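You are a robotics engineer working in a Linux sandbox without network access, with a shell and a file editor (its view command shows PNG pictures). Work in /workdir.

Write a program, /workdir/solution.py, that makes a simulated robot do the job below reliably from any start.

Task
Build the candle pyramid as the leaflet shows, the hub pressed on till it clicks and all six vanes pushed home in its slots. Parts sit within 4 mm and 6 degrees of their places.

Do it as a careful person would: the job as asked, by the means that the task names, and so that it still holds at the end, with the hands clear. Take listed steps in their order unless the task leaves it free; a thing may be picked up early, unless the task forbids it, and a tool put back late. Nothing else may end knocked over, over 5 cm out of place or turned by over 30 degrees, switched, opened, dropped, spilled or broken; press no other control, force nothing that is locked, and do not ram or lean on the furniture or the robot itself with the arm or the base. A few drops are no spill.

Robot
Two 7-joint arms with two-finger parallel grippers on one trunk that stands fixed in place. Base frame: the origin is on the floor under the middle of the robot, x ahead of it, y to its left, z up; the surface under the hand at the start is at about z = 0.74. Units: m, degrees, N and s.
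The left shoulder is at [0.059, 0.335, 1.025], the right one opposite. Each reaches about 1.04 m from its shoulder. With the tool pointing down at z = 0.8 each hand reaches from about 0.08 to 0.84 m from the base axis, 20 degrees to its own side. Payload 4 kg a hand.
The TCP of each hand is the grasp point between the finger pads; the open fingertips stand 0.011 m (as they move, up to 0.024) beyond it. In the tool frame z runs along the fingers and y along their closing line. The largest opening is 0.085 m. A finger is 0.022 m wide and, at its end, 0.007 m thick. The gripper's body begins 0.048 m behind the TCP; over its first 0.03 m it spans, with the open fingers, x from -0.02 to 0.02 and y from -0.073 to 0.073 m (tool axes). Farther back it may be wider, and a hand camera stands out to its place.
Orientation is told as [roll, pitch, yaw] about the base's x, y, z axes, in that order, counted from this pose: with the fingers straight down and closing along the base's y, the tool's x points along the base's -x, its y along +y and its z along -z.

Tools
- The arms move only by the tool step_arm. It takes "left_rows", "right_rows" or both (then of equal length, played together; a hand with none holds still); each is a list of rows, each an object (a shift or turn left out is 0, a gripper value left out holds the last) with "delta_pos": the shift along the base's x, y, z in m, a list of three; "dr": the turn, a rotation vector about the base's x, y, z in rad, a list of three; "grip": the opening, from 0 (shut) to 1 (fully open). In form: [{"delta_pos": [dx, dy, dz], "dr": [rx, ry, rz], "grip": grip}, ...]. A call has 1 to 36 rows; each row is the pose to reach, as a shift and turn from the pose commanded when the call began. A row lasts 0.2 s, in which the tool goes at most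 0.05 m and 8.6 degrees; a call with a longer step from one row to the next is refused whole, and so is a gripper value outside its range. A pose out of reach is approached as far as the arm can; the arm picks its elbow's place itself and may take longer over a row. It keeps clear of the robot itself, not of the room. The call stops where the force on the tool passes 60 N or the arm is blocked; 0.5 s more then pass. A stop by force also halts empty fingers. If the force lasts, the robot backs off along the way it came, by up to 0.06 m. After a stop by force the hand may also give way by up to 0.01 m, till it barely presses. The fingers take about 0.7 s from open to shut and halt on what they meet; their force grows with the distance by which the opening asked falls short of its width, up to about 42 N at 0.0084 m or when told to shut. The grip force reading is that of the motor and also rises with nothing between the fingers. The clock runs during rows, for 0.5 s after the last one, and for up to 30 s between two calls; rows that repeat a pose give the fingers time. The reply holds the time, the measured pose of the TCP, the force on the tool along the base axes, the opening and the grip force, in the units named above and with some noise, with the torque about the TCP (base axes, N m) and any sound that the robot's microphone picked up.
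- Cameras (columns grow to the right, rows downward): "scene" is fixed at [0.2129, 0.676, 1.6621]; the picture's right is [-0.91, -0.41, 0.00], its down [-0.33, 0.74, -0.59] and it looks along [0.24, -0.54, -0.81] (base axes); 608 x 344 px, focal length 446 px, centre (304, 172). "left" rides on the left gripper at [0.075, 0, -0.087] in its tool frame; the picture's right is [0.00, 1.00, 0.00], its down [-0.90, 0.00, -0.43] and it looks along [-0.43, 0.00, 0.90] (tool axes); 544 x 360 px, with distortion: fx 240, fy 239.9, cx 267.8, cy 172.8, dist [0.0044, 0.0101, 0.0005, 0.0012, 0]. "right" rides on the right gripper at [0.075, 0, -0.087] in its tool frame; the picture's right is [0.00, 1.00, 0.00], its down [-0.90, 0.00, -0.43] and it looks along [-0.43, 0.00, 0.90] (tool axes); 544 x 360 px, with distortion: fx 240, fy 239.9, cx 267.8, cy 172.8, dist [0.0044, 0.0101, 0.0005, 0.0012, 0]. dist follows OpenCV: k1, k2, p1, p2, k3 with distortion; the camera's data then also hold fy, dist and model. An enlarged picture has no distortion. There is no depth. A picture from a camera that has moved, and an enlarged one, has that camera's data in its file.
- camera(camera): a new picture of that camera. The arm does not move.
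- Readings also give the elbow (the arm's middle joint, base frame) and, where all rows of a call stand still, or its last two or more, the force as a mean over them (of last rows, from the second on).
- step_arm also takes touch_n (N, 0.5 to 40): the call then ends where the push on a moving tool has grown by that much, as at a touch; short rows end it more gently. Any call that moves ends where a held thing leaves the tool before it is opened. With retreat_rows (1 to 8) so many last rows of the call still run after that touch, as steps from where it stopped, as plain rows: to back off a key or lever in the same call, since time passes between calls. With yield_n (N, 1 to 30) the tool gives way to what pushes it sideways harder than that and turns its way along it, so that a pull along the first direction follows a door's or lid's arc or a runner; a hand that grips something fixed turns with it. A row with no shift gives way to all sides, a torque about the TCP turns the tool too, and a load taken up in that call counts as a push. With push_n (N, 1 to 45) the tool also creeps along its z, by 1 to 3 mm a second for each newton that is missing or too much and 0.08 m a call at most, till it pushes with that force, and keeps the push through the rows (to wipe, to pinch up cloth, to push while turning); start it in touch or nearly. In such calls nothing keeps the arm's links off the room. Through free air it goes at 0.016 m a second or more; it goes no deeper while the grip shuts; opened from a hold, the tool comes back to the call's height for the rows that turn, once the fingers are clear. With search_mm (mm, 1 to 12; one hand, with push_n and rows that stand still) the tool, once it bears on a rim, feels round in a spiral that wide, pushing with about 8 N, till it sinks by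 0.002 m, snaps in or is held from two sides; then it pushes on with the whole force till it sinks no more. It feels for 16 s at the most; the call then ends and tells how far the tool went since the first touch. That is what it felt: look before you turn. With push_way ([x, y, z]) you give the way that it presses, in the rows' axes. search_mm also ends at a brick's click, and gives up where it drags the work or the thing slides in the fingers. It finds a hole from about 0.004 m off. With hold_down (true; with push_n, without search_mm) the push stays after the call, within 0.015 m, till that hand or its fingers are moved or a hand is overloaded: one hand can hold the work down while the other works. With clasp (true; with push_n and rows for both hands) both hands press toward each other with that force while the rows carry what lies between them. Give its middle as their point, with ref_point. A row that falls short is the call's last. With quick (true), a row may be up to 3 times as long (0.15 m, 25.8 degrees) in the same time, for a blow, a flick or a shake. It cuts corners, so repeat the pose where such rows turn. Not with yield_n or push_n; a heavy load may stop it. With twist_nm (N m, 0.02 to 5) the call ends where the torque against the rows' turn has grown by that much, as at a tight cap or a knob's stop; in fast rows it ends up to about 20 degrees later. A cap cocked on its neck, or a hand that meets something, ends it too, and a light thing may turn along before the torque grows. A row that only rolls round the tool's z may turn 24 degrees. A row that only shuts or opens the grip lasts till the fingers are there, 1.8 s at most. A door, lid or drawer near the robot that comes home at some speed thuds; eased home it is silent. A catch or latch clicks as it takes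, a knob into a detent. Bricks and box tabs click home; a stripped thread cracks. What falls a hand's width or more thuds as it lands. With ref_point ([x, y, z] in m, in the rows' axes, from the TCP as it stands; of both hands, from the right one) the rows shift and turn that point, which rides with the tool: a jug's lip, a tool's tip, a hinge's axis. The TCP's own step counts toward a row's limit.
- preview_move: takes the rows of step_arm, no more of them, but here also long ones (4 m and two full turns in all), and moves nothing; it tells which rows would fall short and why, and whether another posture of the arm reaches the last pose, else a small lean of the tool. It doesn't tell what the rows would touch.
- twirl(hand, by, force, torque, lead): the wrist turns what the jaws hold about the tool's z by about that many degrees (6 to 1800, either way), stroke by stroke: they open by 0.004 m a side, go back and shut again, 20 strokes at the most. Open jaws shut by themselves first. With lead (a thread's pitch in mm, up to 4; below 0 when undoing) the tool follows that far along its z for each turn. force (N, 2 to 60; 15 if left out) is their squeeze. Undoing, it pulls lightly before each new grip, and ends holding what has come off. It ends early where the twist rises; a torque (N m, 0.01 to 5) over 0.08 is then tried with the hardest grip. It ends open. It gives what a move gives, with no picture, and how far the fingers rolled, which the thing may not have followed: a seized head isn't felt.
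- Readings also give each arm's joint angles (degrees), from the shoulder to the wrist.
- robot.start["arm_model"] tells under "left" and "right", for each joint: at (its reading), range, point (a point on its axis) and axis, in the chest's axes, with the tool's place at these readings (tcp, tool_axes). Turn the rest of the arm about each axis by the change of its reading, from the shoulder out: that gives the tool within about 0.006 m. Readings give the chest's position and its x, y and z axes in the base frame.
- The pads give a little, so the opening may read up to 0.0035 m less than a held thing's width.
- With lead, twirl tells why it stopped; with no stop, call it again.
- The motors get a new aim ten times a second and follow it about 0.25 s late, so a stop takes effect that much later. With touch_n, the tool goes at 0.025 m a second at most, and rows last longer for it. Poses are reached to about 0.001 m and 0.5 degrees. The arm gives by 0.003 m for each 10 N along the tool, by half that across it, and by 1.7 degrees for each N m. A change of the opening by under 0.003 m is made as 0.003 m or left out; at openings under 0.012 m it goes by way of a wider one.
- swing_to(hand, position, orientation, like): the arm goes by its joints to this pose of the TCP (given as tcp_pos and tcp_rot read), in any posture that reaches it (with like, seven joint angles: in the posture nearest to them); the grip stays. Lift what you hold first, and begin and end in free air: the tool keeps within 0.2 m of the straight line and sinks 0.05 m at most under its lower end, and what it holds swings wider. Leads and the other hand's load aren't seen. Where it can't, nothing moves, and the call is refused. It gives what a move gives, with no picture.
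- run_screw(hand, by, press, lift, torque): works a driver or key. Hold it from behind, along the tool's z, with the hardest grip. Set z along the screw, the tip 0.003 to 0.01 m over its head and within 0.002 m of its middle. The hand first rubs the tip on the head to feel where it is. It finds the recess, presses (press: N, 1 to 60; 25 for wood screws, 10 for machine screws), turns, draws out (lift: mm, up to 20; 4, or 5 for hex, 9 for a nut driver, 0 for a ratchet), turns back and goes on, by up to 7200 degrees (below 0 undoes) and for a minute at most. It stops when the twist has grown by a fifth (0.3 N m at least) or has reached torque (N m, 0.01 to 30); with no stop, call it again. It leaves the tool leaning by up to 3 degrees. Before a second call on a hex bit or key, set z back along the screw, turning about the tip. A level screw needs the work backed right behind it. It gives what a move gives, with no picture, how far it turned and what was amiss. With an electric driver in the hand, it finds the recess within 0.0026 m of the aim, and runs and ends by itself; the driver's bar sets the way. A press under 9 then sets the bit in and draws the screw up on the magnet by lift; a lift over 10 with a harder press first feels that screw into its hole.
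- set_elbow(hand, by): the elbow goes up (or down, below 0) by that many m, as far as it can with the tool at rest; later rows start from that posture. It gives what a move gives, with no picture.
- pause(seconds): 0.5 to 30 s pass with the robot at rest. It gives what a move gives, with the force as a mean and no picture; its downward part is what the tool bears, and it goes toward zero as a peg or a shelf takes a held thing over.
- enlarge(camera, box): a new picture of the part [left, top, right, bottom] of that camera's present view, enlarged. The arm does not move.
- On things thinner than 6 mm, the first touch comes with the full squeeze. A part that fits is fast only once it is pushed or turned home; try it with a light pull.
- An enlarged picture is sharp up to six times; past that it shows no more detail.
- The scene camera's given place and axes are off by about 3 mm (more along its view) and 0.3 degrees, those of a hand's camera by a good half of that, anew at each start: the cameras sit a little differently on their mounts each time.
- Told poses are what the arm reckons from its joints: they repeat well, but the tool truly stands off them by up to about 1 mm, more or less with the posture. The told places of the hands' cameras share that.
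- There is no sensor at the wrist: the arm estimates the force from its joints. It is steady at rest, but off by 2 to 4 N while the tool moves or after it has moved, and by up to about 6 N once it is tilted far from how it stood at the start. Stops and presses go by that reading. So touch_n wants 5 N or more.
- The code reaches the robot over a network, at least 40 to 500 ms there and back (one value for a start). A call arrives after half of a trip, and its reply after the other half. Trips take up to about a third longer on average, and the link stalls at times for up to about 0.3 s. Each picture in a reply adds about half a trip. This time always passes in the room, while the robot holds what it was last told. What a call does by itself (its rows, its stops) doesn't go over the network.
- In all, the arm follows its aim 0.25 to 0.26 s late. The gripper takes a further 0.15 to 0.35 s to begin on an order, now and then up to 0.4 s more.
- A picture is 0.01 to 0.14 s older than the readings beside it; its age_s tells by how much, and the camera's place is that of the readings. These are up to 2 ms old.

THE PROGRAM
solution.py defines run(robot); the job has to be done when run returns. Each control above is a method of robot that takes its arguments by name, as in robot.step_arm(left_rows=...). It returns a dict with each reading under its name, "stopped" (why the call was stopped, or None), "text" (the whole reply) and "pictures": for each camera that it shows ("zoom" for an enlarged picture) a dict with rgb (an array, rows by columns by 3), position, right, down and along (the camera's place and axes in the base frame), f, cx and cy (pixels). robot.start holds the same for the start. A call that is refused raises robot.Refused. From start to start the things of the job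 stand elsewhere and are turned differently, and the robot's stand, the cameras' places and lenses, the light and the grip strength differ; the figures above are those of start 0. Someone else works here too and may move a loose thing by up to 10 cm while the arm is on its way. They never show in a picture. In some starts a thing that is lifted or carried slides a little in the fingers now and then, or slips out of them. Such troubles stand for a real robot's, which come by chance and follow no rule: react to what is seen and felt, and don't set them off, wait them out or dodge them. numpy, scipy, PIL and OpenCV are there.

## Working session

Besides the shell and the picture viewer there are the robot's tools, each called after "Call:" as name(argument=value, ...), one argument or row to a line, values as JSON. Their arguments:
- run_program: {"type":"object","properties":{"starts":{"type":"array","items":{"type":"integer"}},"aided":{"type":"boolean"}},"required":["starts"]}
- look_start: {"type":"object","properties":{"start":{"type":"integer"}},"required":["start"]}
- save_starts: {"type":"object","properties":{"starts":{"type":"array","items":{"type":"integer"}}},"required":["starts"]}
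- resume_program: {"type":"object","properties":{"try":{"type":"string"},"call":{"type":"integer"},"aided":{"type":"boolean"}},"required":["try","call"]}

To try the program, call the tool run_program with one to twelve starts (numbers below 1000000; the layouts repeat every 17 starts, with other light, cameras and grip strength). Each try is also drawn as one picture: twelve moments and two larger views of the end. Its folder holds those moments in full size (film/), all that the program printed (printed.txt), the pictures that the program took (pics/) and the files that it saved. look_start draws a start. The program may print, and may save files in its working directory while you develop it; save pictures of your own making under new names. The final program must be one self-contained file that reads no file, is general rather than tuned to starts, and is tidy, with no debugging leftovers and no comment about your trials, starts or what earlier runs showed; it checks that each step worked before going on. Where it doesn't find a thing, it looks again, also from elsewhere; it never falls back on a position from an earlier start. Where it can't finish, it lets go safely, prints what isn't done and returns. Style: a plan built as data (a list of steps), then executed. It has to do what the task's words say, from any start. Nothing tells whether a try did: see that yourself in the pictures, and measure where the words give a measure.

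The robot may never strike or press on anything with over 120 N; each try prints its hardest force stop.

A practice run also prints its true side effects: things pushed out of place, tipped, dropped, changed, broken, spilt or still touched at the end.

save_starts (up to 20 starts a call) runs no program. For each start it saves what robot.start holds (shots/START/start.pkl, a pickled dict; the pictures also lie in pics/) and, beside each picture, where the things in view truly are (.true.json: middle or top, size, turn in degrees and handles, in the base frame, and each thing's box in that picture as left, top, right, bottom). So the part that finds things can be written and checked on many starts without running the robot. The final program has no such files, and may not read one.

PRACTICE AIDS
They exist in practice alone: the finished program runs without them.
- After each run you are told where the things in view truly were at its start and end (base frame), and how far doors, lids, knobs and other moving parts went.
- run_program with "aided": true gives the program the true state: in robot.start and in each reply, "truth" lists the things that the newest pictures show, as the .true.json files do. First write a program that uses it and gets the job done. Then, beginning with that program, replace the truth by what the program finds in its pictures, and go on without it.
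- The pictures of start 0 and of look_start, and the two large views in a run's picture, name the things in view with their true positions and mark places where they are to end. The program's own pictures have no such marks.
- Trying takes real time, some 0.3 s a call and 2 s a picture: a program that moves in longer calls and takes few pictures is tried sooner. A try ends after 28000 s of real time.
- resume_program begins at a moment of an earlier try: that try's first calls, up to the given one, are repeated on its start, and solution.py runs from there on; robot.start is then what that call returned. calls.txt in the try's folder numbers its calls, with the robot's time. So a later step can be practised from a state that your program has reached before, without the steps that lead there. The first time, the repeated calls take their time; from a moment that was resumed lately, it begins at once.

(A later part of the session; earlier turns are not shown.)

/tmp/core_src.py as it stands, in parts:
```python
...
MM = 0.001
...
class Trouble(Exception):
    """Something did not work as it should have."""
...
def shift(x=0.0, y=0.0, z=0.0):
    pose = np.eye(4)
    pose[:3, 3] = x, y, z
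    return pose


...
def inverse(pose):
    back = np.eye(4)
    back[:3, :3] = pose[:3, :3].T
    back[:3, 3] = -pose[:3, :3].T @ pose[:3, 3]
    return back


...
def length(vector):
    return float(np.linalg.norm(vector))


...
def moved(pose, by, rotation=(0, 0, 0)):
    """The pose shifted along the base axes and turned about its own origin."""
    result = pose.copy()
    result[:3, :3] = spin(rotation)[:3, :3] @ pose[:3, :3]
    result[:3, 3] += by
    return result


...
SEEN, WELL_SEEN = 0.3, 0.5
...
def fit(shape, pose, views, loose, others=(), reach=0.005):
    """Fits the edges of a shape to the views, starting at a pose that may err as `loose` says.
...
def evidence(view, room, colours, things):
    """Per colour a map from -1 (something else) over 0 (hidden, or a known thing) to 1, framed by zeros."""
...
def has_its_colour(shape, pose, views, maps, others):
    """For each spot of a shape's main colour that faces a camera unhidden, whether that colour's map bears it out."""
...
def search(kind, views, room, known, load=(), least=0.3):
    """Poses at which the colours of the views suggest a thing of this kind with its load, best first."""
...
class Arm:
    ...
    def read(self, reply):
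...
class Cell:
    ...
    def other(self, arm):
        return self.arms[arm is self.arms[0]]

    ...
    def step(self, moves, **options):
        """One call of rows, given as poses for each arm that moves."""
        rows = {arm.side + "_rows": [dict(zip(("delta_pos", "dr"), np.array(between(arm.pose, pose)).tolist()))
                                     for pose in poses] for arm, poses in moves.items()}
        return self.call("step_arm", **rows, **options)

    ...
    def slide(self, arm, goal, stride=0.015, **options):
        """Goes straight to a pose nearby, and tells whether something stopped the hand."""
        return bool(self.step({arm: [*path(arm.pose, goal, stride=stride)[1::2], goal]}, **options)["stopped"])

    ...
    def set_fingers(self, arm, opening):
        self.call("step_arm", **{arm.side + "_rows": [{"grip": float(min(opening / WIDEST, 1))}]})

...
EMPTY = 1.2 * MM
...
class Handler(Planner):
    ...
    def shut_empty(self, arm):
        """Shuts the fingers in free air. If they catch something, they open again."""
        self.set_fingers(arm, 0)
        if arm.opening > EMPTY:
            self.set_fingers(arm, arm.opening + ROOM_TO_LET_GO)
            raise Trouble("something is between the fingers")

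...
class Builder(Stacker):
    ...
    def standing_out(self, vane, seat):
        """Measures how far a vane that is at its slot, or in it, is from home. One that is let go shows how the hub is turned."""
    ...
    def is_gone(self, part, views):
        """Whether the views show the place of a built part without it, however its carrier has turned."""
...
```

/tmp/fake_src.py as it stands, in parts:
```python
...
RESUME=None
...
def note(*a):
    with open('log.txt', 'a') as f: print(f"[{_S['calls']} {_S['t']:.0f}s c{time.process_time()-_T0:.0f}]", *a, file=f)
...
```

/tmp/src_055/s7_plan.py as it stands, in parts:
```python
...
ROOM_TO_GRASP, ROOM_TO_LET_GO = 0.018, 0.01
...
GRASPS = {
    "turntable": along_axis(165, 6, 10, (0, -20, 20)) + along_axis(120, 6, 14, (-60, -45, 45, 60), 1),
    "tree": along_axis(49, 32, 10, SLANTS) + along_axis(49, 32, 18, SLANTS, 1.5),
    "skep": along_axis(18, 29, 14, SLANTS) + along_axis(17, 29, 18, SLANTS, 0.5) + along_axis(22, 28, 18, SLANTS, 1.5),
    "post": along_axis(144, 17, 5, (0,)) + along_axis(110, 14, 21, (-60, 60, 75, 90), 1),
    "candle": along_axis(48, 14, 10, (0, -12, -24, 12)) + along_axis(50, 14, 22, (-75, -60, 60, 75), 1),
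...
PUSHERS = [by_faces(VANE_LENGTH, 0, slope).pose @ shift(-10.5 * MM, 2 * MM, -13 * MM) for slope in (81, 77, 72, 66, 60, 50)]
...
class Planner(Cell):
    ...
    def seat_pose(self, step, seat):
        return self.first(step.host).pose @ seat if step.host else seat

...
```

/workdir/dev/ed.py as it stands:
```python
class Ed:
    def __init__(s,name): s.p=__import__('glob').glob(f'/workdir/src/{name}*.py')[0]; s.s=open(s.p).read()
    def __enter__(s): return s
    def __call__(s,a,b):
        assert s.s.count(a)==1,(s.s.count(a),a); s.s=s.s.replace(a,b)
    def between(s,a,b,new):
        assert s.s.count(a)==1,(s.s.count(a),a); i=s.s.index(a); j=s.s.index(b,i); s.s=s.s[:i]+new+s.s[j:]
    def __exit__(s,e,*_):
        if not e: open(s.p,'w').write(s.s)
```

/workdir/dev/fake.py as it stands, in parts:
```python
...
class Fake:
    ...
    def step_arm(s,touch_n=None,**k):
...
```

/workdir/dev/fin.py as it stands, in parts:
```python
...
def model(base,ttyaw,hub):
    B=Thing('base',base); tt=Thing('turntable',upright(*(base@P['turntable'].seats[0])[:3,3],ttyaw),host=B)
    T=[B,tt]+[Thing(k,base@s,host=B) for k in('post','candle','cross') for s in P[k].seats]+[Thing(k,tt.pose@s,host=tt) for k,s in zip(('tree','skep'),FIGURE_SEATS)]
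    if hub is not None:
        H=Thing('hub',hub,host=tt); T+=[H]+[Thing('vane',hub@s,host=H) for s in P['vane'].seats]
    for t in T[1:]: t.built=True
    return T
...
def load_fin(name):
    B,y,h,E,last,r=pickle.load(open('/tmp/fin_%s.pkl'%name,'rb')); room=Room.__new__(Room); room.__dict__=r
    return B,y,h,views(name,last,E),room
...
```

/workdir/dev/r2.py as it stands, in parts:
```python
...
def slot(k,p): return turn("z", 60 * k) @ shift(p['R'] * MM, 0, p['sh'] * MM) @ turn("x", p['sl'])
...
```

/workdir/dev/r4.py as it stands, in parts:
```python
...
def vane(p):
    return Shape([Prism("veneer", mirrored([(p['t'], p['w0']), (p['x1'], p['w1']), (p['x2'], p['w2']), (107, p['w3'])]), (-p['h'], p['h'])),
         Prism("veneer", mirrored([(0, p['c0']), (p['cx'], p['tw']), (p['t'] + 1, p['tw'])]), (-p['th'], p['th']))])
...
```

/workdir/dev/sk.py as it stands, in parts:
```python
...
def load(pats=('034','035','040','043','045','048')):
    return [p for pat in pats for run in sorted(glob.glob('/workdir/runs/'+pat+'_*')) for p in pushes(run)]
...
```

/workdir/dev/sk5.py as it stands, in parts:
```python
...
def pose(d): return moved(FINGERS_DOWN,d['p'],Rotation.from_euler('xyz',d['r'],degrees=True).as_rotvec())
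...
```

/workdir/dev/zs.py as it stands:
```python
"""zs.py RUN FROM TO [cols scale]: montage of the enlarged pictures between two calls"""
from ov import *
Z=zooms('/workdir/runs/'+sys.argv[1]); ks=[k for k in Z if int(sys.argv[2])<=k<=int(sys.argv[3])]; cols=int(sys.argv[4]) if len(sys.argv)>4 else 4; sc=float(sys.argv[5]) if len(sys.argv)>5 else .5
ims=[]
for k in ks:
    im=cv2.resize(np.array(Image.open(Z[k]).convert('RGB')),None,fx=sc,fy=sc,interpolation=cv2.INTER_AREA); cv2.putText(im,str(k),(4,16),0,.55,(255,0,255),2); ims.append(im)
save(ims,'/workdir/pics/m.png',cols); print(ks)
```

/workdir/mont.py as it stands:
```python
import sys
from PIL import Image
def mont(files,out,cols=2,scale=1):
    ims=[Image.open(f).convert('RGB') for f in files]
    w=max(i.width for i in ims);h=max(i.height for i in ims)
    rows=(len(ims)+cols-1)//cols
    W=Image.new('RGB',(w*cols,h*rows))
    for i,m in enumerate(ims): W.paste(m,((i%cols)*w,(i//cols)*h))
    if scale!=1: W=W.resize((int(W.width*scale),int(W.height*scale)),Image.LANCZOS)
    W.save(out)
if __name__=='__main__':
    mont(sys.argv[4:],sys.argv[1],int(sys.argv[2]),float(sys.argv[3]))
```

View /workdir/pics/m.png

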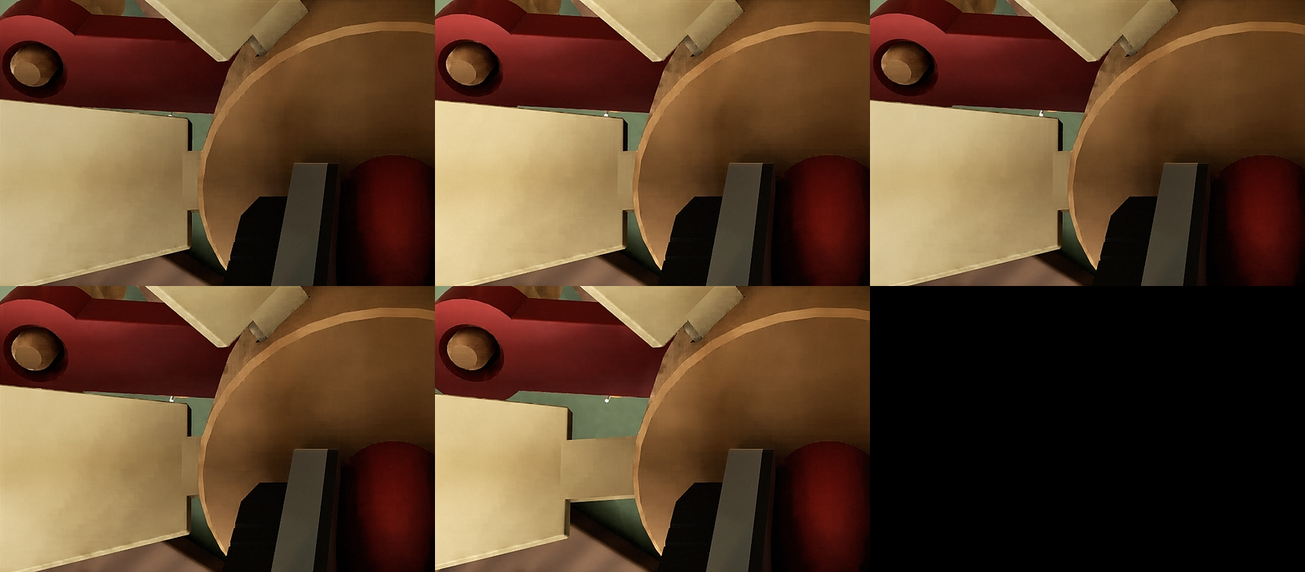

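```bash
cd /workdir && cat > dev/pull_head.py <<'EOF'
import numpy as np
def run(robot):
    out=np.array([np.cos(np.radians(-160)),np.sin(np.radians(-160)),0]); p0=np.array(robot.start['right_tcp_pos']); l0=np.array(robot.start['left_tcp_pos']); S={'r':robot.start}
    def say(t,r,quiet=False):
        S['r']=r; f=-(np.array(r['right_ft_force'])@out)
        if not quiet or r.get('heard'): print(t,'R %.1f L %.1f'%((r['right_tcp_pos']-p0)@out*1e3,(r['left_tcp_pos']-l0)@out*1e3),'pull %.1f %.1f'%(f,np.array(r['left_ft_force'])@out),r['right_gripper_width'],r['stopped'] or '',r.get('heard') or '')
        return f
    def pic(): robot.enlarge(camera='left',box=[160,150,280,230])
    def go(mm,quiet=True):
        d=p0+out*mm*1e-3-S['r']['right_tcp_pos']
        return say('go',robot.step_arm(right_rows=[dict(delta_pos=list(d*k/5)) for k in range(1,6)]),quiet)
    def grip(w): say('grip',robot.step_arm(right_rows=[dict(grip=w/85)]),True)
    def pull():
        go(-16); grip(0); pic()
        for k in range(6):
            if say('back',robot.step_arm(right_rows=[dict(delta_pos=list(out*0.0015))]*2))>6: break
        pic(); grip(13); go(15)
    def turn(deg):
        say('turn',robot.step_arm(left_rows=[dict(dr=[0,0,np.radians(deg)*k/10]) for k in range(1,11)]),True)
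EOF
cp dev/pull_head.py solution.py; cat >> solution.py <<'EOF'
    grip(13); go(15)
    turn(59); pull()
    turn(60); pull()
EOF
```

```text
(no output)
```

Call:
resume_program(
  try="055_start156",
  call=593,
)

```text
start 156: the program ran to its end; ended at 1045 s after 26 calls; force stops 0; side effects: advent hub is still touched; picture: runs/059_start156/film.png
truly, at the start (base frame, m): pyramid base middle [0.495, 0.006, 0.758], turned -77.0 degrees; pyramid turntable middle [0.473, 0.504, 0.844], turned -161.0 degrees; skep figure middle [0.261, 0.115, 0.762], turned -126.0 degrees; apple tree figure middle [0.555, 0.347, 0.767], turned -42.0 degrees; turned post middle [0.419, 0.419, 0.844], turned -94.0 degrees; beeswax candle middle [0.334, 0.425, 0.79], turned -94.0 degrees; turned post middle [0.414, 0.355, 0.844], turned -94.0 degrees; beeswax candle middle [0.329, 0.361, 0.79], turned -94.0 degrees; turned post middle [0.409, 0.291, 0.844], turned -94.0 degrees; beeswax candle middle [0.325, 0.297, 0.79], turned -94.0 degrees; turned post middle [0.405, 0.227, 0.844], turned -94.0 degrees; beeswax candle middle [0.32, 0.233, 0.79], turned -94.0 degrees; pyramid cross middle [0.465, -0.389, 0.77], turned -113.0 degrees; pyramid vane middle [0.415, -0.257, 0.771], turned -113.0 degrees; pyramid vane middle [0.366, -0.373, 0.771], turned -113.0 degrees; pyramid vane middle [0.371, -0.239, 0.771], turned -113.0 degrees
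truly, at the end (base frame, m): pyramid base middle [0.496, 0.006, 0.758], turned -77.0 degrees; pyramid turntable middle [0.497, 0.006, 0.862], turned 32.0 degrees; skep figure middle [0.471, -0.01, 0.805], turned 135.0 degrees; turned post middle [0.563, 0.022, 0.845], turned -76.0 degrees; beeswax candle middle [0.543, 0.082, 0.793], turned -31.0 degrees; turned post middle [0.481, 0.072, 0.845], turned -77.0 degrees; beeswax candle middle [0.45, -0.07, 0.793], turned 133.0 degrees; turned post middle [0.431, -0.01, 0.845], turned -77.0 degrees; beeswax candle middle [0.421, 0.053, 0.793], turned 163.0 degrees; turned post middle [0.512, -0.06, 0.845], turned -47.0 degrees; pyramid cross middle [0.497, 0.006, 0.925], turned -77.0 degrees; pyramid vane middle [0.436, 0.033, 0.961], turned 157.0 degrees; pyramid vane middle [0.444, -0.033, 0.961], turned -143.0 degrees; pyramid vane middle [0.505, -0.06, 0.961], turned -83.0 degrees; pyramid vane middle [0.323, -0.354, 0.771], turned -113.0 degrees; pyramid vane middle [0.328, -0.221, 0.771], turned -113.0 degrees
back R -14.7 L 1.1 pull 1.3 2.5 0.0029  
back R -14.2 L 1.5 pull 3.2 3.2 0.0029  
back R -13.8 L 2.1 pull 4.6 4.2 0.0029  
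back R -12.8 L 3.2 pull 6.9 5.1 0.0029  
back R -15.3 L 1.0 pull 1.6 0.1 0.0  
back R -13.6 L 1.0 pull 1.6 0.2 0.0  
back R -11.8 L 1.0 pull 2.3 0.2 0.0  
back R -10.6 L 1.0 pull 3.1 0.2 0.0  
back R -9.0 L 1.0 pull 2.2 0.3 0.0  
back R -7.3 L 1.0 pull 2.4 0.2 0.0
```

```bash
cd /workdir && cp dev/solution_049.py solution.py; python3 mont.py pics/m.png 4 0.65 $(ls runs/059_start156/pics/*.png | tail -4)
```

```text
(no output)
```

View /workdir/pics/m.png

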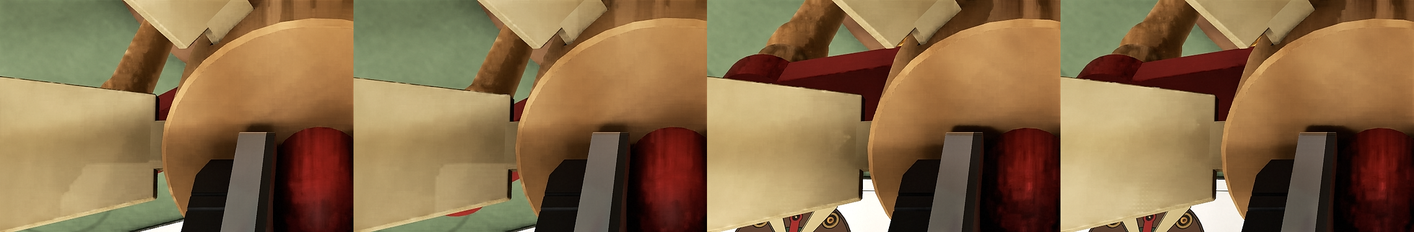

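```bash
cd /workdir && cp dev/pull_head.py solution.py; cat >> solution.py <<'EOF'
    def squeeze(limit):
        gl=np.zeros(3); gr=np.zeros(3)
        for k in range(16):
            a,b=np.array(S['r']['left_tcp_pos']),np.array(S['r']['right_tcp_pos']); f0=(np.array(S['r']['right_ft_force'])@out)
            dl=((l0-a)@out+0.0015*(f0>5))*out; dr=-out*0.003
            f=say('push',robot.step_arm(right_rows=[dict(delta_pos=list(dr))]*2,left_rows=[dict(delta_pos=list(dl))]*2),True)
            print('%.1f:%.0f'%((S['r']['right_tcp_pos']-p0-S['r']['left_tcp_pos']+l0)@out*1e3,-f),end=' ')
            gl+=a+dl-S['r']['left_tcp_pos']; gr+=b+dr-S['r']['right_tcp_pos']
            if -f>limit: break
        pic()
        say('ease',robot.step_arm(right_rows=[dict(delta_pos=list(-gr*k/5)) for k in range(1,6)],left_rows=[dict(delta_pos=list(-gl*k/5)) for k in range(1,6)]))
    for limit in (30,38,46):
        squeeze(limit); grip(13); go(-16); grip(0)
        for k in range(2): say('back',robot.step_arm(right_rows=[dict(delta_pos=list(out*0.0015))]*2))
        pic(); grip(13); go(10); grip(0); go(5)
EOF
```

```text
(no output)
```

Call:
resume_program(
  try="055_start156",
  call=593,
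)

```text
start 156: the program ran to its end; ended at 1096 s after 75 calls; force stops 0; side effects: advent hub is still touched; picture: runs/060_start156/film.png
truly, at the start (base frame, m): pyramid base middle [0.495, 0.006, 0.758], turned -77.0 degrees; pyramid turntable middle [0.473, 0.504, 0.844], turned -161.0 degrees; skep figure middle [0.261, 0.115, 0.762], turned -126.0 degrees; apple tree figure middle [0.555, 0.347, 0.767], turned -42.0 degrees; turned post middle [0.419, 0.419, 0.844], turned -94.0 degrees; beeswax candle middle [0.334, 0.425, 0.79], turned -94.0 degrees; turned post middle [0.414, 0.355, 0.844], turned -94.0 degrees; beeswax candle middle [0.329, 0.361, 0.79], turned -94.0 degrees; turned post middle [0.409, 0.291, 0.844], turned -94.0 degrees; beeswax candle middle [0.325, 0.297, 0.79], turned -94.0 degrees; turned post middle [0.405, 0.227, 0.844], turned -94.0 degrees; beeswax candle middle [0.32, 0.233, 0.79], turned -94.0 degrees; pyramid cross middle [0.465, -0.389, 0.77], turned -113.0 degrees; pyramid vane middle [0.415, -0.257, 0.771], turned -113.0 degrees; pyramid vane middle [0.366, -0.373, 0.771], turned -113.0 degrees; pyramid vane middle [0.371, -0.239, 0.771], turned -113.0 degrees
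truly, at the end (base frame, m): pyramid base middle [0.512, 0.019, 0.758], turned -69.0 degrees; pyramid turntable middle [0.504, 0.024, 0.863], turned -41.0 degrees; skep figure middle [0.486, 0.041, 0.803], turned 63.0 degrees; turned post middle [0.57, 0.046, 0.845], turned -71.0 degrees; beeswax candle middle [0.549, 0.101, 0.793], turned -24.0 degrees; turned post middle [0.482, 0.087, 0.845], turned -71.0 degrees; beeswax candle middle [0.476, -0.062, 0.793], turned 141.0 degrees; turned post middle [0.442, 0.0, 0.845], turned -72.0 degrees; beeswax candle middle [0.431, 0.056, 0.793], turned 171.0 degrees; turned post middle [0.53, -0.041, 0.845], turned -41.0 degrees; pyramid cross middle [0.5, 0.027, 0.926], turned -70.0 degrees; pyramid vane middle [0.508, 0.094, 0.958], turned 79.0 degrees; pyramid vane middle [0.446, 0.071, 0.954], turned 139.0 degrees; pyramid vane middle [0.433, 0.006, 0.956], turned -160.0 degrees; pyramid vane middle [0.323, -0.354, 0.771], turned -113.0 degrees; pyramid vane middle [0.328, -0.221, 0.771], turned -113.0 degrees
-0.4:3 -0.2:6 -0.8:12 -1.1:18 -1.4:22 -1.9:26 -2.2:30 ease R -1.7 L -1.5 pull -2.5 -1.2 0.0  
back R -14.2 L 1.7 pull 2.2 3.5 0.0032  
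back R -13.6 L 2.2 pull 3.2 3.9 0.0032  
2.3:-2 0.2:-1 -0.1:3 -0.4:5 -1.0:11 -1.4:16 -1.6:20 -1.7:25 -2.0:31 -2.2:32 -2.6:32 -3.1:33 -3.2:32 -3.0:1 -3.0:2 -3.1:6 ease R 28.8 L -16.4 pull 2.5 4.0 0.0  
back R -14.3 L -17.3 pull 1.0 3.9 0.0  
back R -12.8 L -17.3 pull 1.3 3.6 0.0  
5.6:-0 0.1:-0 -4.2:-1 -6.2:-1 -7.0:2 -7.1:5 -7.1:11 -7.4:15 -7.8:21 -7.9:26 -8.8:27 -10.2:30 -10.8:33 -11.2:33 -11.5:33 -12.0:32 ease R -10.9 L -3.2 pull 1.3 -2.8 0.0  
back R -14.2 L -2.8 pull 1.2 -2.8 0.0  
back R -13.4 L -2.8 pull 1.6 -2.7 0.0
```

```bash
cd /workdir && cp dev/solution_049.py solution.py; python3 mont.py pics/m.png 2 0.65 $(ls runs/060_start156/pics/*.png | tail -6); cat dev/wrap.py; cat dev/exp.py | head -40
```

```text
# ================= dev wrapper
import pickle, time, os, traceback
np.set_printoptions(precision=2, suppress=True, linewidth=200)
_T0 = time.process_time(); _S = dict(calls=0, t=0.0, views=0, fits=[], robot=None)
def note(*a):
    with open('log.txt', 'a') as f: print(f"[{_S['calls']} {_S['t']:.0f}s c{time.process_time()-_T0:.0f}]", *a, file=f)
def show(T): return f"{T[:3,3]*1000} tilt {angle(T[:3,2],UP):.1f}@{heading(T[:3,2]):.0f} yaw {heading(T[:3,0]):.1f}"
def _kind(shape): return next((k for k, v in SHAPES.items() if v is shape), '?')
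_call = Cell.call
def _logged_call(self, name, **a):
    _S['calls'] += 1
    r = _call(self, name, **a); _S['t'] = r.get('time', _S['t']); _S['last'] = {**_S['last'], **{k: v for k, v in r.items() if 'times;' not in k and 'stopped in' not in k}}
    if name != 'enlarge':
        sides = [s for s in ('left', 'right') if s + '_rows' in a or a.get('hand') == s]
        opts = {k: v for k, v in a.items() if not k.endswith('_rows') and k not in ('position', 'orientation', 'like', 'push_way')}
        snd = [l for l in r['text'].splitlines() if any(w in l.lower() for w in ('heard', 'felt', 'search'))]
        for s in sides:
            rows = a.get(s + '_rows', [])
            note('.', name, s, len(rows), rows[0].get('grip', '') if rows else '', opts or '', r[s + '_tcp_pos'], r[s + '_tcp_rot'], 'F', r[s + '_ft_force'], 'w', r[s + '_gripper_width'], 'q', np.round(r[s + '_joint angles']).astype(int), (r['stopped'] or '')[:90], *snd)
    return r
Cell.call = _logged_call
_look = Cell.look
def _logged_look(self, arm, points=None):
    v = _look(self, arm, points)
    for h, a in zip(v.hands, self.arms): h.opening = a.opening
    v.n = _S['calls']; v.truth = _S['last'].get('truth'); return v
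Cell.look = _logged_look
def _keep(tag, kind, start, m, views, others):
    by, ro = between(start, m.pose); c = SHAPES[kind].middle
    note(tag, kind, 'q %.2f n %d' % (m.quality, m.count), 'views', [v.n for v in views], 'moved', (carry(m.pose, c) - carry(start, c)) * 1000, np.degrees(ro), '->', show(m.pose))
    _S['fits'].append(dict(tag=tag, kind=kind, start=start, pose=m.pose, q=m.quality, call=_S['calls'], others=[(t.kind, t.pose) for t in others if t.kind in SHAPES],
        views=[dict(n=v.n, side=v.side, camera=v.camera, told=v.told, f=v.f, centre=v.centre, hands=[(h.pose, h.opening) for h in v.hands]) for v in views]))
_depth = [0]
def _wrapfit(name):
    f = globals()[name]
    def g(*a, **k):
        _depth[0] += 1
        try: m = f(*a, **k)
        finally: _depth[0] -= 1
        if not _depth[0]:
            if name == 'fit' and _S.get('many') is not None: _S['many'].append((a, m))
            elif name == 'fit': _keep(name, _kind(a[0]), a[1], m, a[2], a[4] if len(a) > 4 else ())
            elif name == 'identify': _keep(name, a[0], a[1][0], m, a[2], a[3])
            elif name == 'fit_turned': _keep(name, a[0], a[1], m, a[2], a[4])
            else: note(name, show(m[0]), {s: np.r_[e[:3, 3] * 1000, np.degrees(between(np.eye(4), e)[1])] for s, e in m[1].items()})
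        return m
    globals()[name] = g
for _n in ('fit', 'identify', 'fit_turned', 'mounting_errors'): _wrapfit(_n)
_search = search
def search(kind, *a):
    r = _search(kind, *a); note('search', kind, len(r), *([show(r[0])] if r else [])); return r
_Trouble_init = Trouble.__init__
def _trouble(self, *a): Exception.__init__(self, *a); note('TROUBLE', *a, '| in', ' < '.join(x.name for x in traceback.extract_stack()[-2::-1] if x.name not in ('g', '_logged_step', '_logged_call'))[:60])
Trouble.__init__ = _trouble
def _state(b):
    ix = lambda t: b.things.index(t) if t in b.things else None
    return dict(start=_S['start'], room=b.room.__dict__, call=_S['calls'], things=[dict(kind=t.kind, pose=t.pose, host=ix(t.host), built=t.built, sure=t.sure) for t in b.things],
                arms=[dict(held=ix(a.held), grip=a.grip, width=a.width, camera_error=a.camera_error) for a in b.arms], reading={k: v for k, v in _S['last'].items() if k not in ('pictures', 'truth')})
def _restore(b, st):
    b.room = Room.__new__(Room); b.room.__dict__ = st.get('room') or dict(gains=st['gains'], corner=np.array([.24, -.675])); b.room.overhang = .06; b.things = [Thing(t['kind'], t['pose']) for t in st['things']]
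    for t, d in zip(b.things, st['things']): t.host, t.built, t.sure = None if d['host'] is None else b.things[d['host']], d['built'], d['sure']
    for a, d in zip(b.arms, st['arms']):
        a.held, a.grip, a.width, a.camera_error = None if d['held'] is None else b.things[d['held']], d['grip'], d['width'], d['camera_error']; a.read(st['reading'])
    b.surveyed = True; b.overviews = 1
_carry_out = Builder.carry_out
def _logged_step(self, step):
    pickle.dump(_state(self), open(f"state_{_S['calls']}.pkl", 'wb')); note('===== STEP', step.kind)
    if step.kind == STOP_AT or (STOP_AT == 'next' and len(self.to_do()) < _S.setdefault('stage', len(self.to_do()))): raise SystemExit
    return _carry_out(self, step)
Builder.carry_out = _logged_step
class _Proxy:
    def __init__(s, robot, start): s._r, s.start = robot, start
    def __getattr__(s, n): return getattr(s._r, n)
_run = run
def run(robot):
    global PLAN
    _S['start'] = _S['last'] = robot.start
    if RESUME:
        st = min((pickle.load(open(f, 'rb')) for f in RESUME.split(',')), key=lambda st: abs(st['reading']['time'] - robot.start['time'])); _S['start'] = st['start']; _S['calls'] = st['call']; _S['last'] = st['reading']
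        robot = _Proxy(robot, st['start']); Cell.survey = lambda self: _restore(self, st)
    try: _run(robot)
    except SystemExit: pass
    except Exception: note(traceback.format_exc()); print(traceback.format_exc().splitlines()[-1][-150:])
    finally: pickle.dump(_S['fits'], open('fits.pkl', 'wb')); note('END')
def _wrapmany(name):
    f = getattr(Builder, name)
    def g(self, *a, **k):
        _S['many'] = []
        try: return f(self, *a, **k)
        finally:
            many, _S['many'] = _S['many'], None
            if name == 'gauge_rotor' and many: many = many[1:] or many
            if many:
                x, m = max(many, key=lambda p: p[1].quality); _keep(f'{name}[{len(many)}]', _kind(x[0]) if _kind(x[0]) != '?' else 'hub', many[0][0][1], m, x[2], x[4])
    setattr(Builder, name, g)
for _n in ('find_in_hand', 'gauge_rotor'): _wrapmany(_n)
_grasp = Builder.grasp
def _logged_grasp(self, arm, part, grasp):
    note('GRASP', arm.side, part.kind, show(part.pose), 'lean %.0f' % angle((part.pose @ grasp.pose)[:3, 2], -UP), 'vs axis %.0f' % angle(grasp.pose[:3, 2], -UP), 'cost %.1f room %.0f' % (grasp.cost, grasp.room * 1000)); return _grasp(self, arm, part, grasp)
Builder.grasp = _logged_grasp
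_recover = Builder.recover
def _logged_recover(self, let_down):
    pickle.dump(_state(self), open(f"state_{_S['calls']}.pkl", 'wb')); note('RECOVER', let_down); return _recover(self, let_down)
Builder.recover = _logged_recover

# ---- dev hook: push experiments from a resumed press
def run(robot):
    st = pickle.load(open('/workdir/runs/state139.pkl', 'rb')); st['reading'] = {k: v for k, v in robot.start.items() if k != 'pictures'}
    _S['start'] = st['start']; _S['calls'] = st['call']; _S['last'] = st['reading']
    b = Builder(_Proxy(robot, st['start'])); _restore(b, st)
    try: experiment(b)
    except Exception: note(traceback.format_exc()); print(traceback.format_exc().splitlines()[-1][-150:])
    finally: pickle.dump(_S['fits'], open('fits.pkl', 'wb')); note('END')
def res(*a):
    with open('res.txt', 'a') as f: print(*a, file=f)
def ease(b):
    for _ in range(5):
        b.step({a: [moved(a.pose, a.force * [1, 1, a.side == 'right'] * .00028 * s) for s in (.3, .6, 1)] for a in b.arms})
    b.anchor, b.unladen = b.arms[0].pose, -2.5
def trial(b, slope, y, z, force, snap=True):
    holder, arm = b.arms; step, vane, hub = PLAN[-1], b.things[-1], b.first('hub'); slot = step.seats[0]
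    off = wrapped(heading(hub.pose[:3, 0]) + 163)
    if abs(off) > 7:
        axis = shift(*hub.pose[:3, 3]); b.bear_down(holder, 0); b.set_fingers(holder, KNOB + ROOM_TO_LET_GO); b.turn_rotor(holder, -off); b.set_fingers(holder, 0)
        b.bear_down(holder, BEARING_DOWN); b.anchor = holder.pose; b.left = b.standing_out(vane, slot)
    yaw, left = heading(hub.pose[:3, 0]), b.left
    b.travel(arm, vane.pose @ shift(0.008) @ by_faces(VANE_LENGTH, 0, slope).pose @ shift(-10.5 * MM, -y * MM, -z * MM))
    V, seq, calm, step0 = vane.pose, [], arm.force, b.step
    def spy(moves, **o):
        r = step0(moves, **o)
        if len(moves) == 2 and len(moves[arm]) == 2:
            p = (arm.force - calm) @ V[:3, 0]; e = carry(inverse(arm.pose) @ V, [VANE_LENGTH * MM, 0, 0]) / MM; seq.append('%.0f(%.1f)' % (p, e[1]))
            if snap == 'all' or (snap and p > force): b.call('enlarge', camera='right', box=[204, 150, 340, 240])
        return r
    b.step = spy
    n = _S['calls']; b.press(arm, moved(arm.pose, -V[:3, 0] * (left + 0.018)), -V[:3, 0], force); del b.step
    b.slide(arm, moved(arm.pose, V[:3, 0] * (0.026 - (carry(inverse(arm.pose) @ V, [VANE_LENGTH * MM, 0, 0]))[0])))
    b.left = b.standing_out(vane, slot)
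    res(n, 'slope', slope, 'y', y, 'z', z, 'dyaw %.1f' % wrapped(heading(hub.pose[:3, 0]) - yaw), 'left %.1f' % (b.left / MM), ' '.join(seq[2:]))
def experiment(b):
    ease(b); arm, vane = b.arms[1], b.things[-1]
    b.slide(arm, moved(arm.pose, vane.pose[:3, 0] * 0.02)); b.left = b.standing_out(vane, PLAN[-1].seats[0])
    for t in TRIALS: trial(b, *t)
```

View /workdir/pics/m.png

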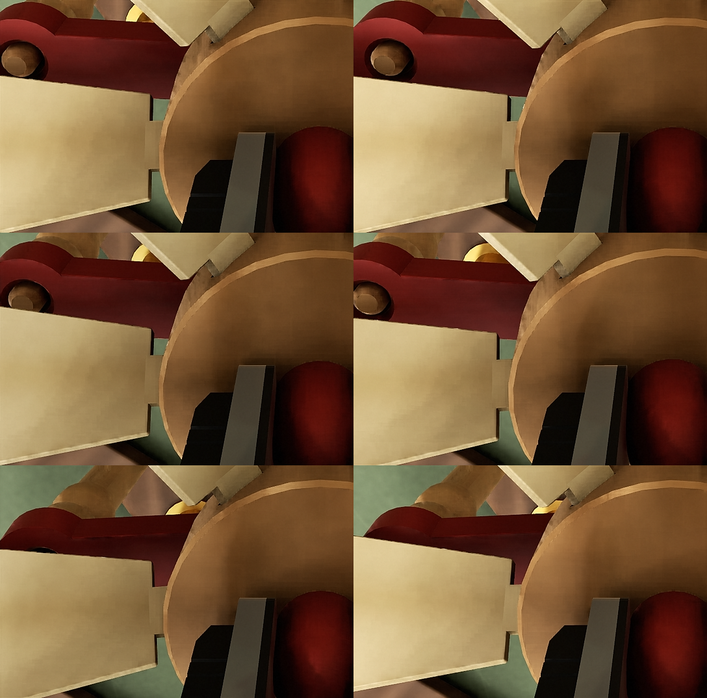

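```bash
cd /workdir/dev && cat > fin4.py <<'EOF'
from fin import *
B,y,h,W,room=load_fin('055_start156'); T=model(B,y,h); M=[evidence(v,room,['veneer'],())[0] for v in W]
for t in T:
    if t.kind=='vane':
        ax=t.host.pose; F=[has_its_colour(t.shape,ax@turn('z',w)@inverse(ax)@t.pose,W,M,[o for o in T if o is not t]) for w in range(-28,29,4)]
        print(' '.join('%.2f/%d'%(np.mean(f),len(f)) for f in F))
EOF
python3 fin4.py; python3 zs.py 055_start156 1525 1554 3 0.7
cd ../runs; for r in 046 049 055; do echo -n "$r long pushes per job: "; for d in ${r}_start*; do awk '{printf "%s",($4=="enlarge"?"E":".")}' $d/calls.txt | grep -oE "E\.{10,}EE|\.{10,}EE" | wc -l; done | tr '\n' ' '; echo; done
python3 - <<'EOF'
import glob,re
for f in sorted(glob.glob('/workdir/runs/04[38]_start*/log.txt')):
    L=open(f).read().split('===== STEP vane')[1:]; o=[]
    for s in L:
        v=[float(re.search(r'vane rel \[\s*(\S+)',l).group(1)) for l in s.splitlines() if 'vane rel' in l]
        o.append('/'.join('%.1f'%x for x in v if x<7))
    print(f.split('/')[-2][4:],' '.join(o))
EOF
```

```text
0.24/655 0.29/560 0.33/502 0.46/511 0.59/528 0.71/539 0.83/545 0.96/545 0.85/491 0.71/424 0.57/399 0.41/407 0.28/408 0.13/408 0.05/407
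0.03/405 0.07/407 0.17/411 0.29/409 0.48/409 0.65/408 0.82/408 0.83/418 0.65/503 0.49/651 0.37/711 0.21/700 0.11/709 0.04/730 0.04/749
0.03/766 0.03/765 0.03/767 0.04/769 0.04/772 0.04/772 0.03/762 0.03/717 0.03/667 0.03/694 0.03/735 0.03/723 0.04/685 0.06/646 0.09/606
0.23/652 0.21/775 0.22/835 0.30/793 0.42/760 0.52/760 0.64/758 0.72/756 0.63/753 0.53/742 0.43/722 0.35/695 0.30/678 0.22/663 0.18/641
0.09/571 0.11/596 0.17/583 0.22/570 0.26/593 0.33/645 0.38/711 0.44/778 0.46/928 0.46/1029 0.43/1091 0.37/1086 0.36/1070 0.38/1056 0.38/1042
0.34/873 0.37/904 0.39/929 0.42/943 0.50/954 0.52/973 0.49/984 0.54/993 0.54/992 0.52/990 0.48/981 0.46/987 0.44/1001 0.42/998 0.43/1004
[1529, 1539, 1542, 1544, 1547, 1550]
046 long pushes per job: 15 17 14 13 13 12 12 13 10 15 13 15 
049 long pushes per job: 17 13 24 12 11 11 18 15 25 12 15 15 
055 long pushes per job: 13 15 21 13 14 11 22 16 12 18 9 0 
start76 -0.1/-0.2 3.9/3.9/2.7/0.1 3.2/2.5/1.7/2.9/-0.2 -0.2/0.2 6.0/-0.3/0.1 2.9/-0.4
start77 1.0/0.8/-0.1 1.4/0.8/-0.0 0.1/-0.0   -0.1/-0.2 0.3/-0.0 0.9/0.7/-0.1
start78 2.8/-0.2 5.6/3.7/0.2 2.4/1.4/-0.1 3.9/3.5/1.4/-0.1 4.5/4.0/2.7/0.3 4.1/-0.2
start79 3.0/2.6/-0.2 2.5/0.3 2.5/2.0/-0.4 5.5/1.4/0.8/-0.4 2.0/-0.4 2.9/-0.3
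start80 2.7/0.5/-0.0 -0.0/-0.1 2.2/-0.1 4.8/1.2/-0.1 0.2/-0.1 0.4/-0.0
start81 -0.3/-0.1 1.9/0.1 -0.0/0.2 5.8/0.4/0.8/0.3 -0.3/0.1  0.2/-0.0
start82 6.9/2.3/1.0/-0.2 0.3/-0.1 6.0/-0.0/-0.2 5.5/1.3/-0.0 5.4/3.8/0.3 6.3/0.1/-0.0
start83 2.9/1.0/-0.0 5.1/-1.0/-0.0  4.4/3.1/-0.0 4.7/-1.1/-0.0 3.9/0.2 3.6/1.1/-0.1
start105     2.6/1.8/0.8/0.3 6.6         
start114 5.3/-0.3/-0.1 3.9/1.2/0.7/0.9 5.3/3.6/2.8/0.7/0.2 3.1/-0.1 1.3/0.5 4.9/3.1/3.0/3.7/0.3
start118 0.1/-0.1 2.0/1.7/0.5/0.9 6.9/3.8/-0.1 6.8/1.7/0.0  3.4/2.6/0.0    6.9/-0.3/0.0
start132 4.1/5.0/0.7/0.1  0.2/0.4 0.1/1.0/0.1 -0.1/0.5     0.3/0.4 6.3/2.9/1.7/0.3
```

View /workdir/pics/m.png

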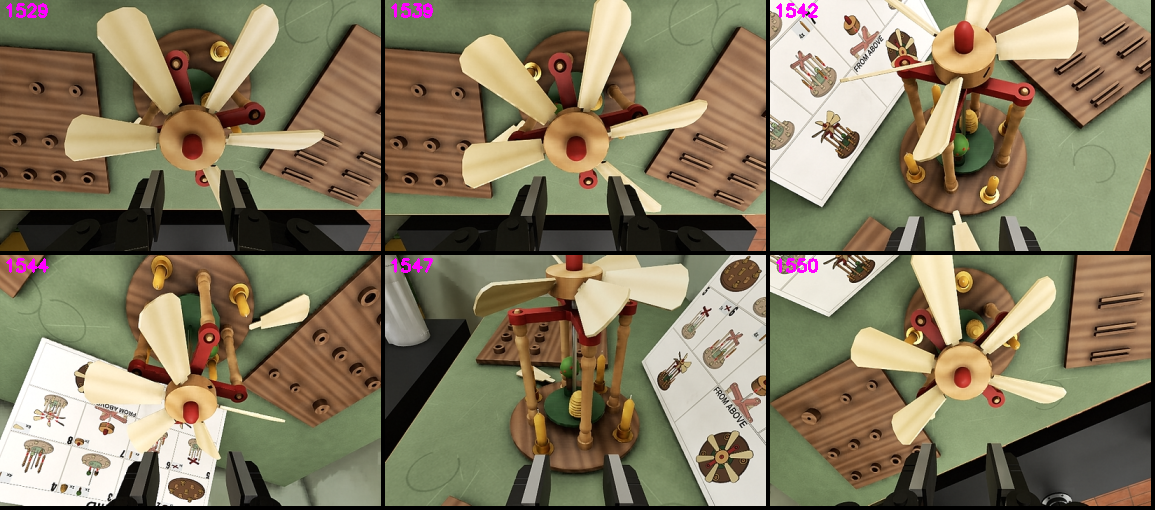

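```bash
cd /workdir/dev && grep -n "def free_seats" -A6 ../src/s7_plan.py; grep -n "def by_faces" -A6 ../src/s7_plan.py; python3 - <<'EOF'
from ed import Ed
with Ed('s7') as r:
    r('''for slope in (81, 77, 72, 66, 60, 50)]
''','''for slope in (81, 77, 72, 66, 60, 50)]
# Poses of the fingers round that end, to pull at it.
PULLERS = PUSHERS @ shift(13 * MM, -2 * MM)
''')
with Ed('s8') as r:
    r('''# A vane that firm pushes move no farther counts as home if it is measured this near to it.
HOME = 1.4 * MM
''','''# A vane that is measured this near to home may have caught in its slot.
HOME = 1.4 * MM
# Drawn back by this much, the arms give and pull with about 3.5 N, which is less than undoes a fit.
TUG = 3 * MM
''')
    r('''        if best.quality < SEEN:
            raise Trouble("the vane is not at its slot")
''','''        if best.quality < SEEN:
            if vane.built and (not self.second_tries or self.is_gone(vane, views)):
                self.things.remove(vane)
                self.second_tries = []
            raise Trouble("the vane is not at its slot")
''')
    r('''    def push_home(self, arm, step, vane, slot):
        """Pushes a vane by its end with the shut fingers till it is measured to be home."""
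        left = self.standing_out(vane, slot)
        self.shut_empty(arm)
        for attempt, force in enumerate(step.pushes):
''','''    def is_fast(self, arm, vane):
        """Whether a vane bears a light pull, so that the hub and the hand on it come along."""
        holder, out, wide = self.other(arm), vane.pose[:3, 0], GRASPS["vane"][0].width + ROOM_TO_LET_GO
        pinch = min(vane.pose @ PULLERS, key=lambda tool: length(between(arm.pose, tool)[1]))
        self.slide(arm, moved(pinch, out * 0.03))
        self.set_fingers(arm, wide)
        self.slide(arm, pinch, stride=0.006)
        self.set_fingers(arm, 0)
        apart, shares = arm.pose - holder.pose, (0.25, 0.5, 0.75, 1, 1)
        self.step({arm: [moved(arm.pose, out * TUG * share) for share in shares]})
        fast = arm.opening > EMPTY and (arm.pose - holder.pose - apart)[:3, 3] @ out < 0.4 * TUG
        note("TUG", fast, "%.1f mm" % ((arm.pose - holder.pose - apart)[:3, 3] @ out / MM), arm.opening, arm.force, holder.force)
        self.step({arm: [moved(arm.pose, -out * TUG * share) for share in shares]})
        self.set_fingers(arm, wide)
        self.slide(arm, moved(pinch, out * 0.033))
        return fast

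    def push_home(self, arm, step, vane, slot):
        """Pushes a vane by its end with the shut fingers till it is seen to be home and is fast.

        The fingers open before they leave the end, which may cling to their soft pads.
        """
        left, seems_home = self.standing_out(vane, slot), False
        for attempt, force in enumerate(step.pushes):
            if seems_home and self.is_fast(arm, vane):
                vane.sure, self.second_tries = True, []
                break
            self.shut_empty(arm)
''')
    r('''            self.slide(arm, moved(arm.pose, vane.pose[:3, 0] * 0.02))
            before, left = left, self.standing_out(vane, slot)
            if push > 22 and (left < 0.0005 or (attempt and before - 0.0004 < left < HOME)):
                break
        vane.pose, vane.sure = self.seat_pose(step, slot), left < HOME
        if vane.sure:
            self.second_tries = []
''','''            if push > 12:
                self.set_fingers(arm, GRASPS["vane"][0].width + ROOM_TO_LET_GO)
            self.slide(arm, moved(arm.pose, vane.pose[:3, 0] * 0.02))
            left = self.standing_out(vane, slot)
            seems_home = left < HOME if attempt else push > 22 and left < HOME / 2
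        vane.pose = self.seat_pose(step, slot)
''')
EOF
python3 - <<'EOF'
import pickle,numpy as np
st=pickle.load(open('/workdir/runs/state139.pkl','rb')); print(st.keys()); print([(t['kind'],t['host'],t['built'],t['sure']) for t in st['things']]); print(st['arms'][1])
EOF
ls *139* st*.py 2>/dev/null; grep -l state139 *.py
```

```text
194:    def free_seats(self, step):
195-        host = self.first(step.host)
196-        taken = [thing.pose[:2, 3] for thing in self.things if thing.built and thing.host is host and thing.kind != "turntable"]
197-        return [seat for seat in step.seats if all(length((host.pose @ seat)[:2, 3] - place) > 0.008 for place in taken)]
198-
199-    def rotor(self):
200-        """The hub and the vanes in it."""
21:def by_faces(x, y, slope, cost=0.0):
22-    """A grasp of a vane by its faces with the camera on top. At a slope under 90 it comes from the wide end's side."""
23-    pose = shift(x * MM, y * MM, 0) @ turn("z", slope - 90) @ turn("x", -90) @ FINGERS_DOWN @ turn("z", 180 * (slope > 90))
24-    return Grasp(backed(pose, 5 * MM), 3 * MM, cost)
25-
26-
27-def on_tips(yaw, lean, opening):
dict_keys(['start', 'room', 'call', 'things', 'arms', 'reading'])
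[('base', None, False, True), ('turntable', 0, True, True), ('hub', 1, True, True), ('skep', 1, True, True), ('tree', 1, True, True), ('cross', 0, True, True), ('post', 0, True, True), ('post', 0, True, True), ('post', 0, True, True), ('post', 0, True, True), ('candle', 0, True, True), ('candle', 0, True, True), ('candle', 0, True, True), ('candle', 0, True, True), ('vane', 2, True, True), ('vane', 2, True, True), ('vane', 2, True, True)]
{'held': None, 'grip': array([[1., 0., 0., 0.],
       [0., 1., 0., 0.],
       [0., 0., 1., 0.],
       [0., 0., 0., 1.]]), 'width': 0.003, 'camera_error': array([[ 9.99994611e-01, -1.90491609e-03, -2.67364491e-03,
        -9.49216916e-04],
       [ 1.90450991e-03,  9.99998174e-01, -1.54456843e-04,
         8.04544954e-04],
       [ 2.67393425e-03,  1.49364027e-04,  9.99996414e-01,
        -2.41246187e-03],
       [ 0.00000000e+00,  0.00000000e+00,  0.00000000e+00,
         1.00000000e+00]])}
mk139.py
st.py
exp.py
mk139.py
```

```bash
cd /workdir/dev && python3 - <<'EOF'
import re
p='/workdir/src/s8_job.py'; s=open(p).read()
a=s.index("        left, seems_home = self.standing_out(vane, slot), False\n"); b=s.index("        vane.pose = self.seat_pose(step, slot)\n",a)
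body=''.join('    '+l for l in s[a:b].splitlines(True))
s=s[:a]+"        try:\n"+body+"        finally:\n    "+s[b:]
open(p,'w').write(s)
EOF
grep -n "def push_home" -A30 ../src/s8_job.py; cat mk139.py
```

```text
527:    def push_home(self, arm, step, vane, slot):
528-        """Pushes a vane by its end with the shut fingers till it is seen to be home and is fast.
529-
530-        The fingers open before they leave the end, which may cling to their soft pads.
531-        """
532-        try:
533-            left, seems_home = self.standing_out(vane, slot), False
534-            for attempt, force in enumerate(step.pushes):
535-                if seems_home and self.is_fast(arm, vane):
536-                    vane.sure, self.second_tries = True, []
537-                    break
538-                self.shut_empty(arm)
539-                route = self.route(arm, *vane.pose @ shift(0.008) @ [*np.roll(PUSHERS[:3], -attempt, axis=0), *PUSHERS[3:]])
540-                if not route:
541-                    break
542-                self.play(arm, route)
543-                push = self.press(arm, moved(arm.pose, -vane.pose[:3, 0] * (left + 0.022)), -vane.pose[:3, 0], force)
544-                if push > 12:
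545-                    self.set_fingers(arm, GRASPS["vane"][0].width + ROOM_TO_LET_GO)
546-                self.slide(arm, moved(arm.pose, vane.pose[:3, 0] * 0.02))
547-                left = self.standing_out(vane, slot)
548-                seems_home = left < HOME if attempt else push > 22 and left < HOME / 2
549-        finally:
550-            vane.pose = self.seat_pose(step, slot)
551-
552-    @contextlib.contextmanager
553-    def hub_held(self, holder, step, slots, station):
554-        """Has a hand turn the nearest of the slots to the station's heading and hold the hub, and gives that slot."""
555-        hub = self.first("hub")
556-        self.take_knob(holder, self.on_knob(holder, [station + 90])[1])
557-        turns = [(wrapped(station - heading(self.way_out(step, slot))), slot) for slot in slots]
from ov import *
run='/workdir/runs/049_start139'; Z=zooms(run); ks=sorted(Z)
def V(k,side,op=0.018):
    j=json.load(open(Z[k][:-3]+'json')); j['rgb']=np.array(Image.open(Z[k]).convert('RGB')); v=pview(j,op); v.side=side; v.n=k; return v
S=[V(k,'left' if i<4 else 'right',.085) for i,k in enumerate(ks[:8])]; room=Room(S)
looks={'left':[V(k,'left',.085) for k in ks[8:12]],'right':[V(k,'right',.085) for k in ks[12:16]]}
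g=search('base',S,room,[]); b=max((fit(SHAPES['base'],p,S,freedom([4,4,.5],[.1,.1,2],p),[],.012) for p in g[:6]),key=lambda m:m.quality).pose
B,E=mounting_errors(b,looks); print(B[:3,3],{s:np.r_[e[:3,3]*1000,np.degrees(between(np.eye(4),e)[1])] for s,e in E.items()})
P={s.kind:s for s in PLAN}
base=upright(.497,.006,B[2,3],-77); tt=base@P['turntable'].seats[0]@turn('z',210); hub=upright(*(tt@P['hub'].seats[0])[:3,3],-169)
T=[('base',base,None),('turntable',tt,0),('hub',hub,1),('skep',tt@FIGURE_SEATS[0],1),('tree',tt@FIGURE_SEATS[1],1),('cross',base@P['cross'].seats[0],0)]
T+=[(k,base@s,0) for k in('post','candle') for s in P[k].seats]+[('vane',hub@P['vane'].seats[k],2) for k in(2,1,0)]
start=pickle.load(open('/workdir/shots/139/start.pkl','rb'))
pickle.dump(dict(start=start,room=room.__dict__,call=686,things=[dict(kind=k,pose=p,host=h,built=h is not None,sure=True) for k,p,h in T],
  arms=[dict(held=None,grip=np.eye(4),width=0.003,camera_error=E[s]) for s in('left','right')],reading={'time':1113.0}),open('/workdir/runs/state139.pkl','wb'))
```

Call:
save_starts(
  starts=[156],
)

```text
shots/156: start.pkl, pics/000_scene.true.json, pics/000_right.true.json, pics/000_left.true.json
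```

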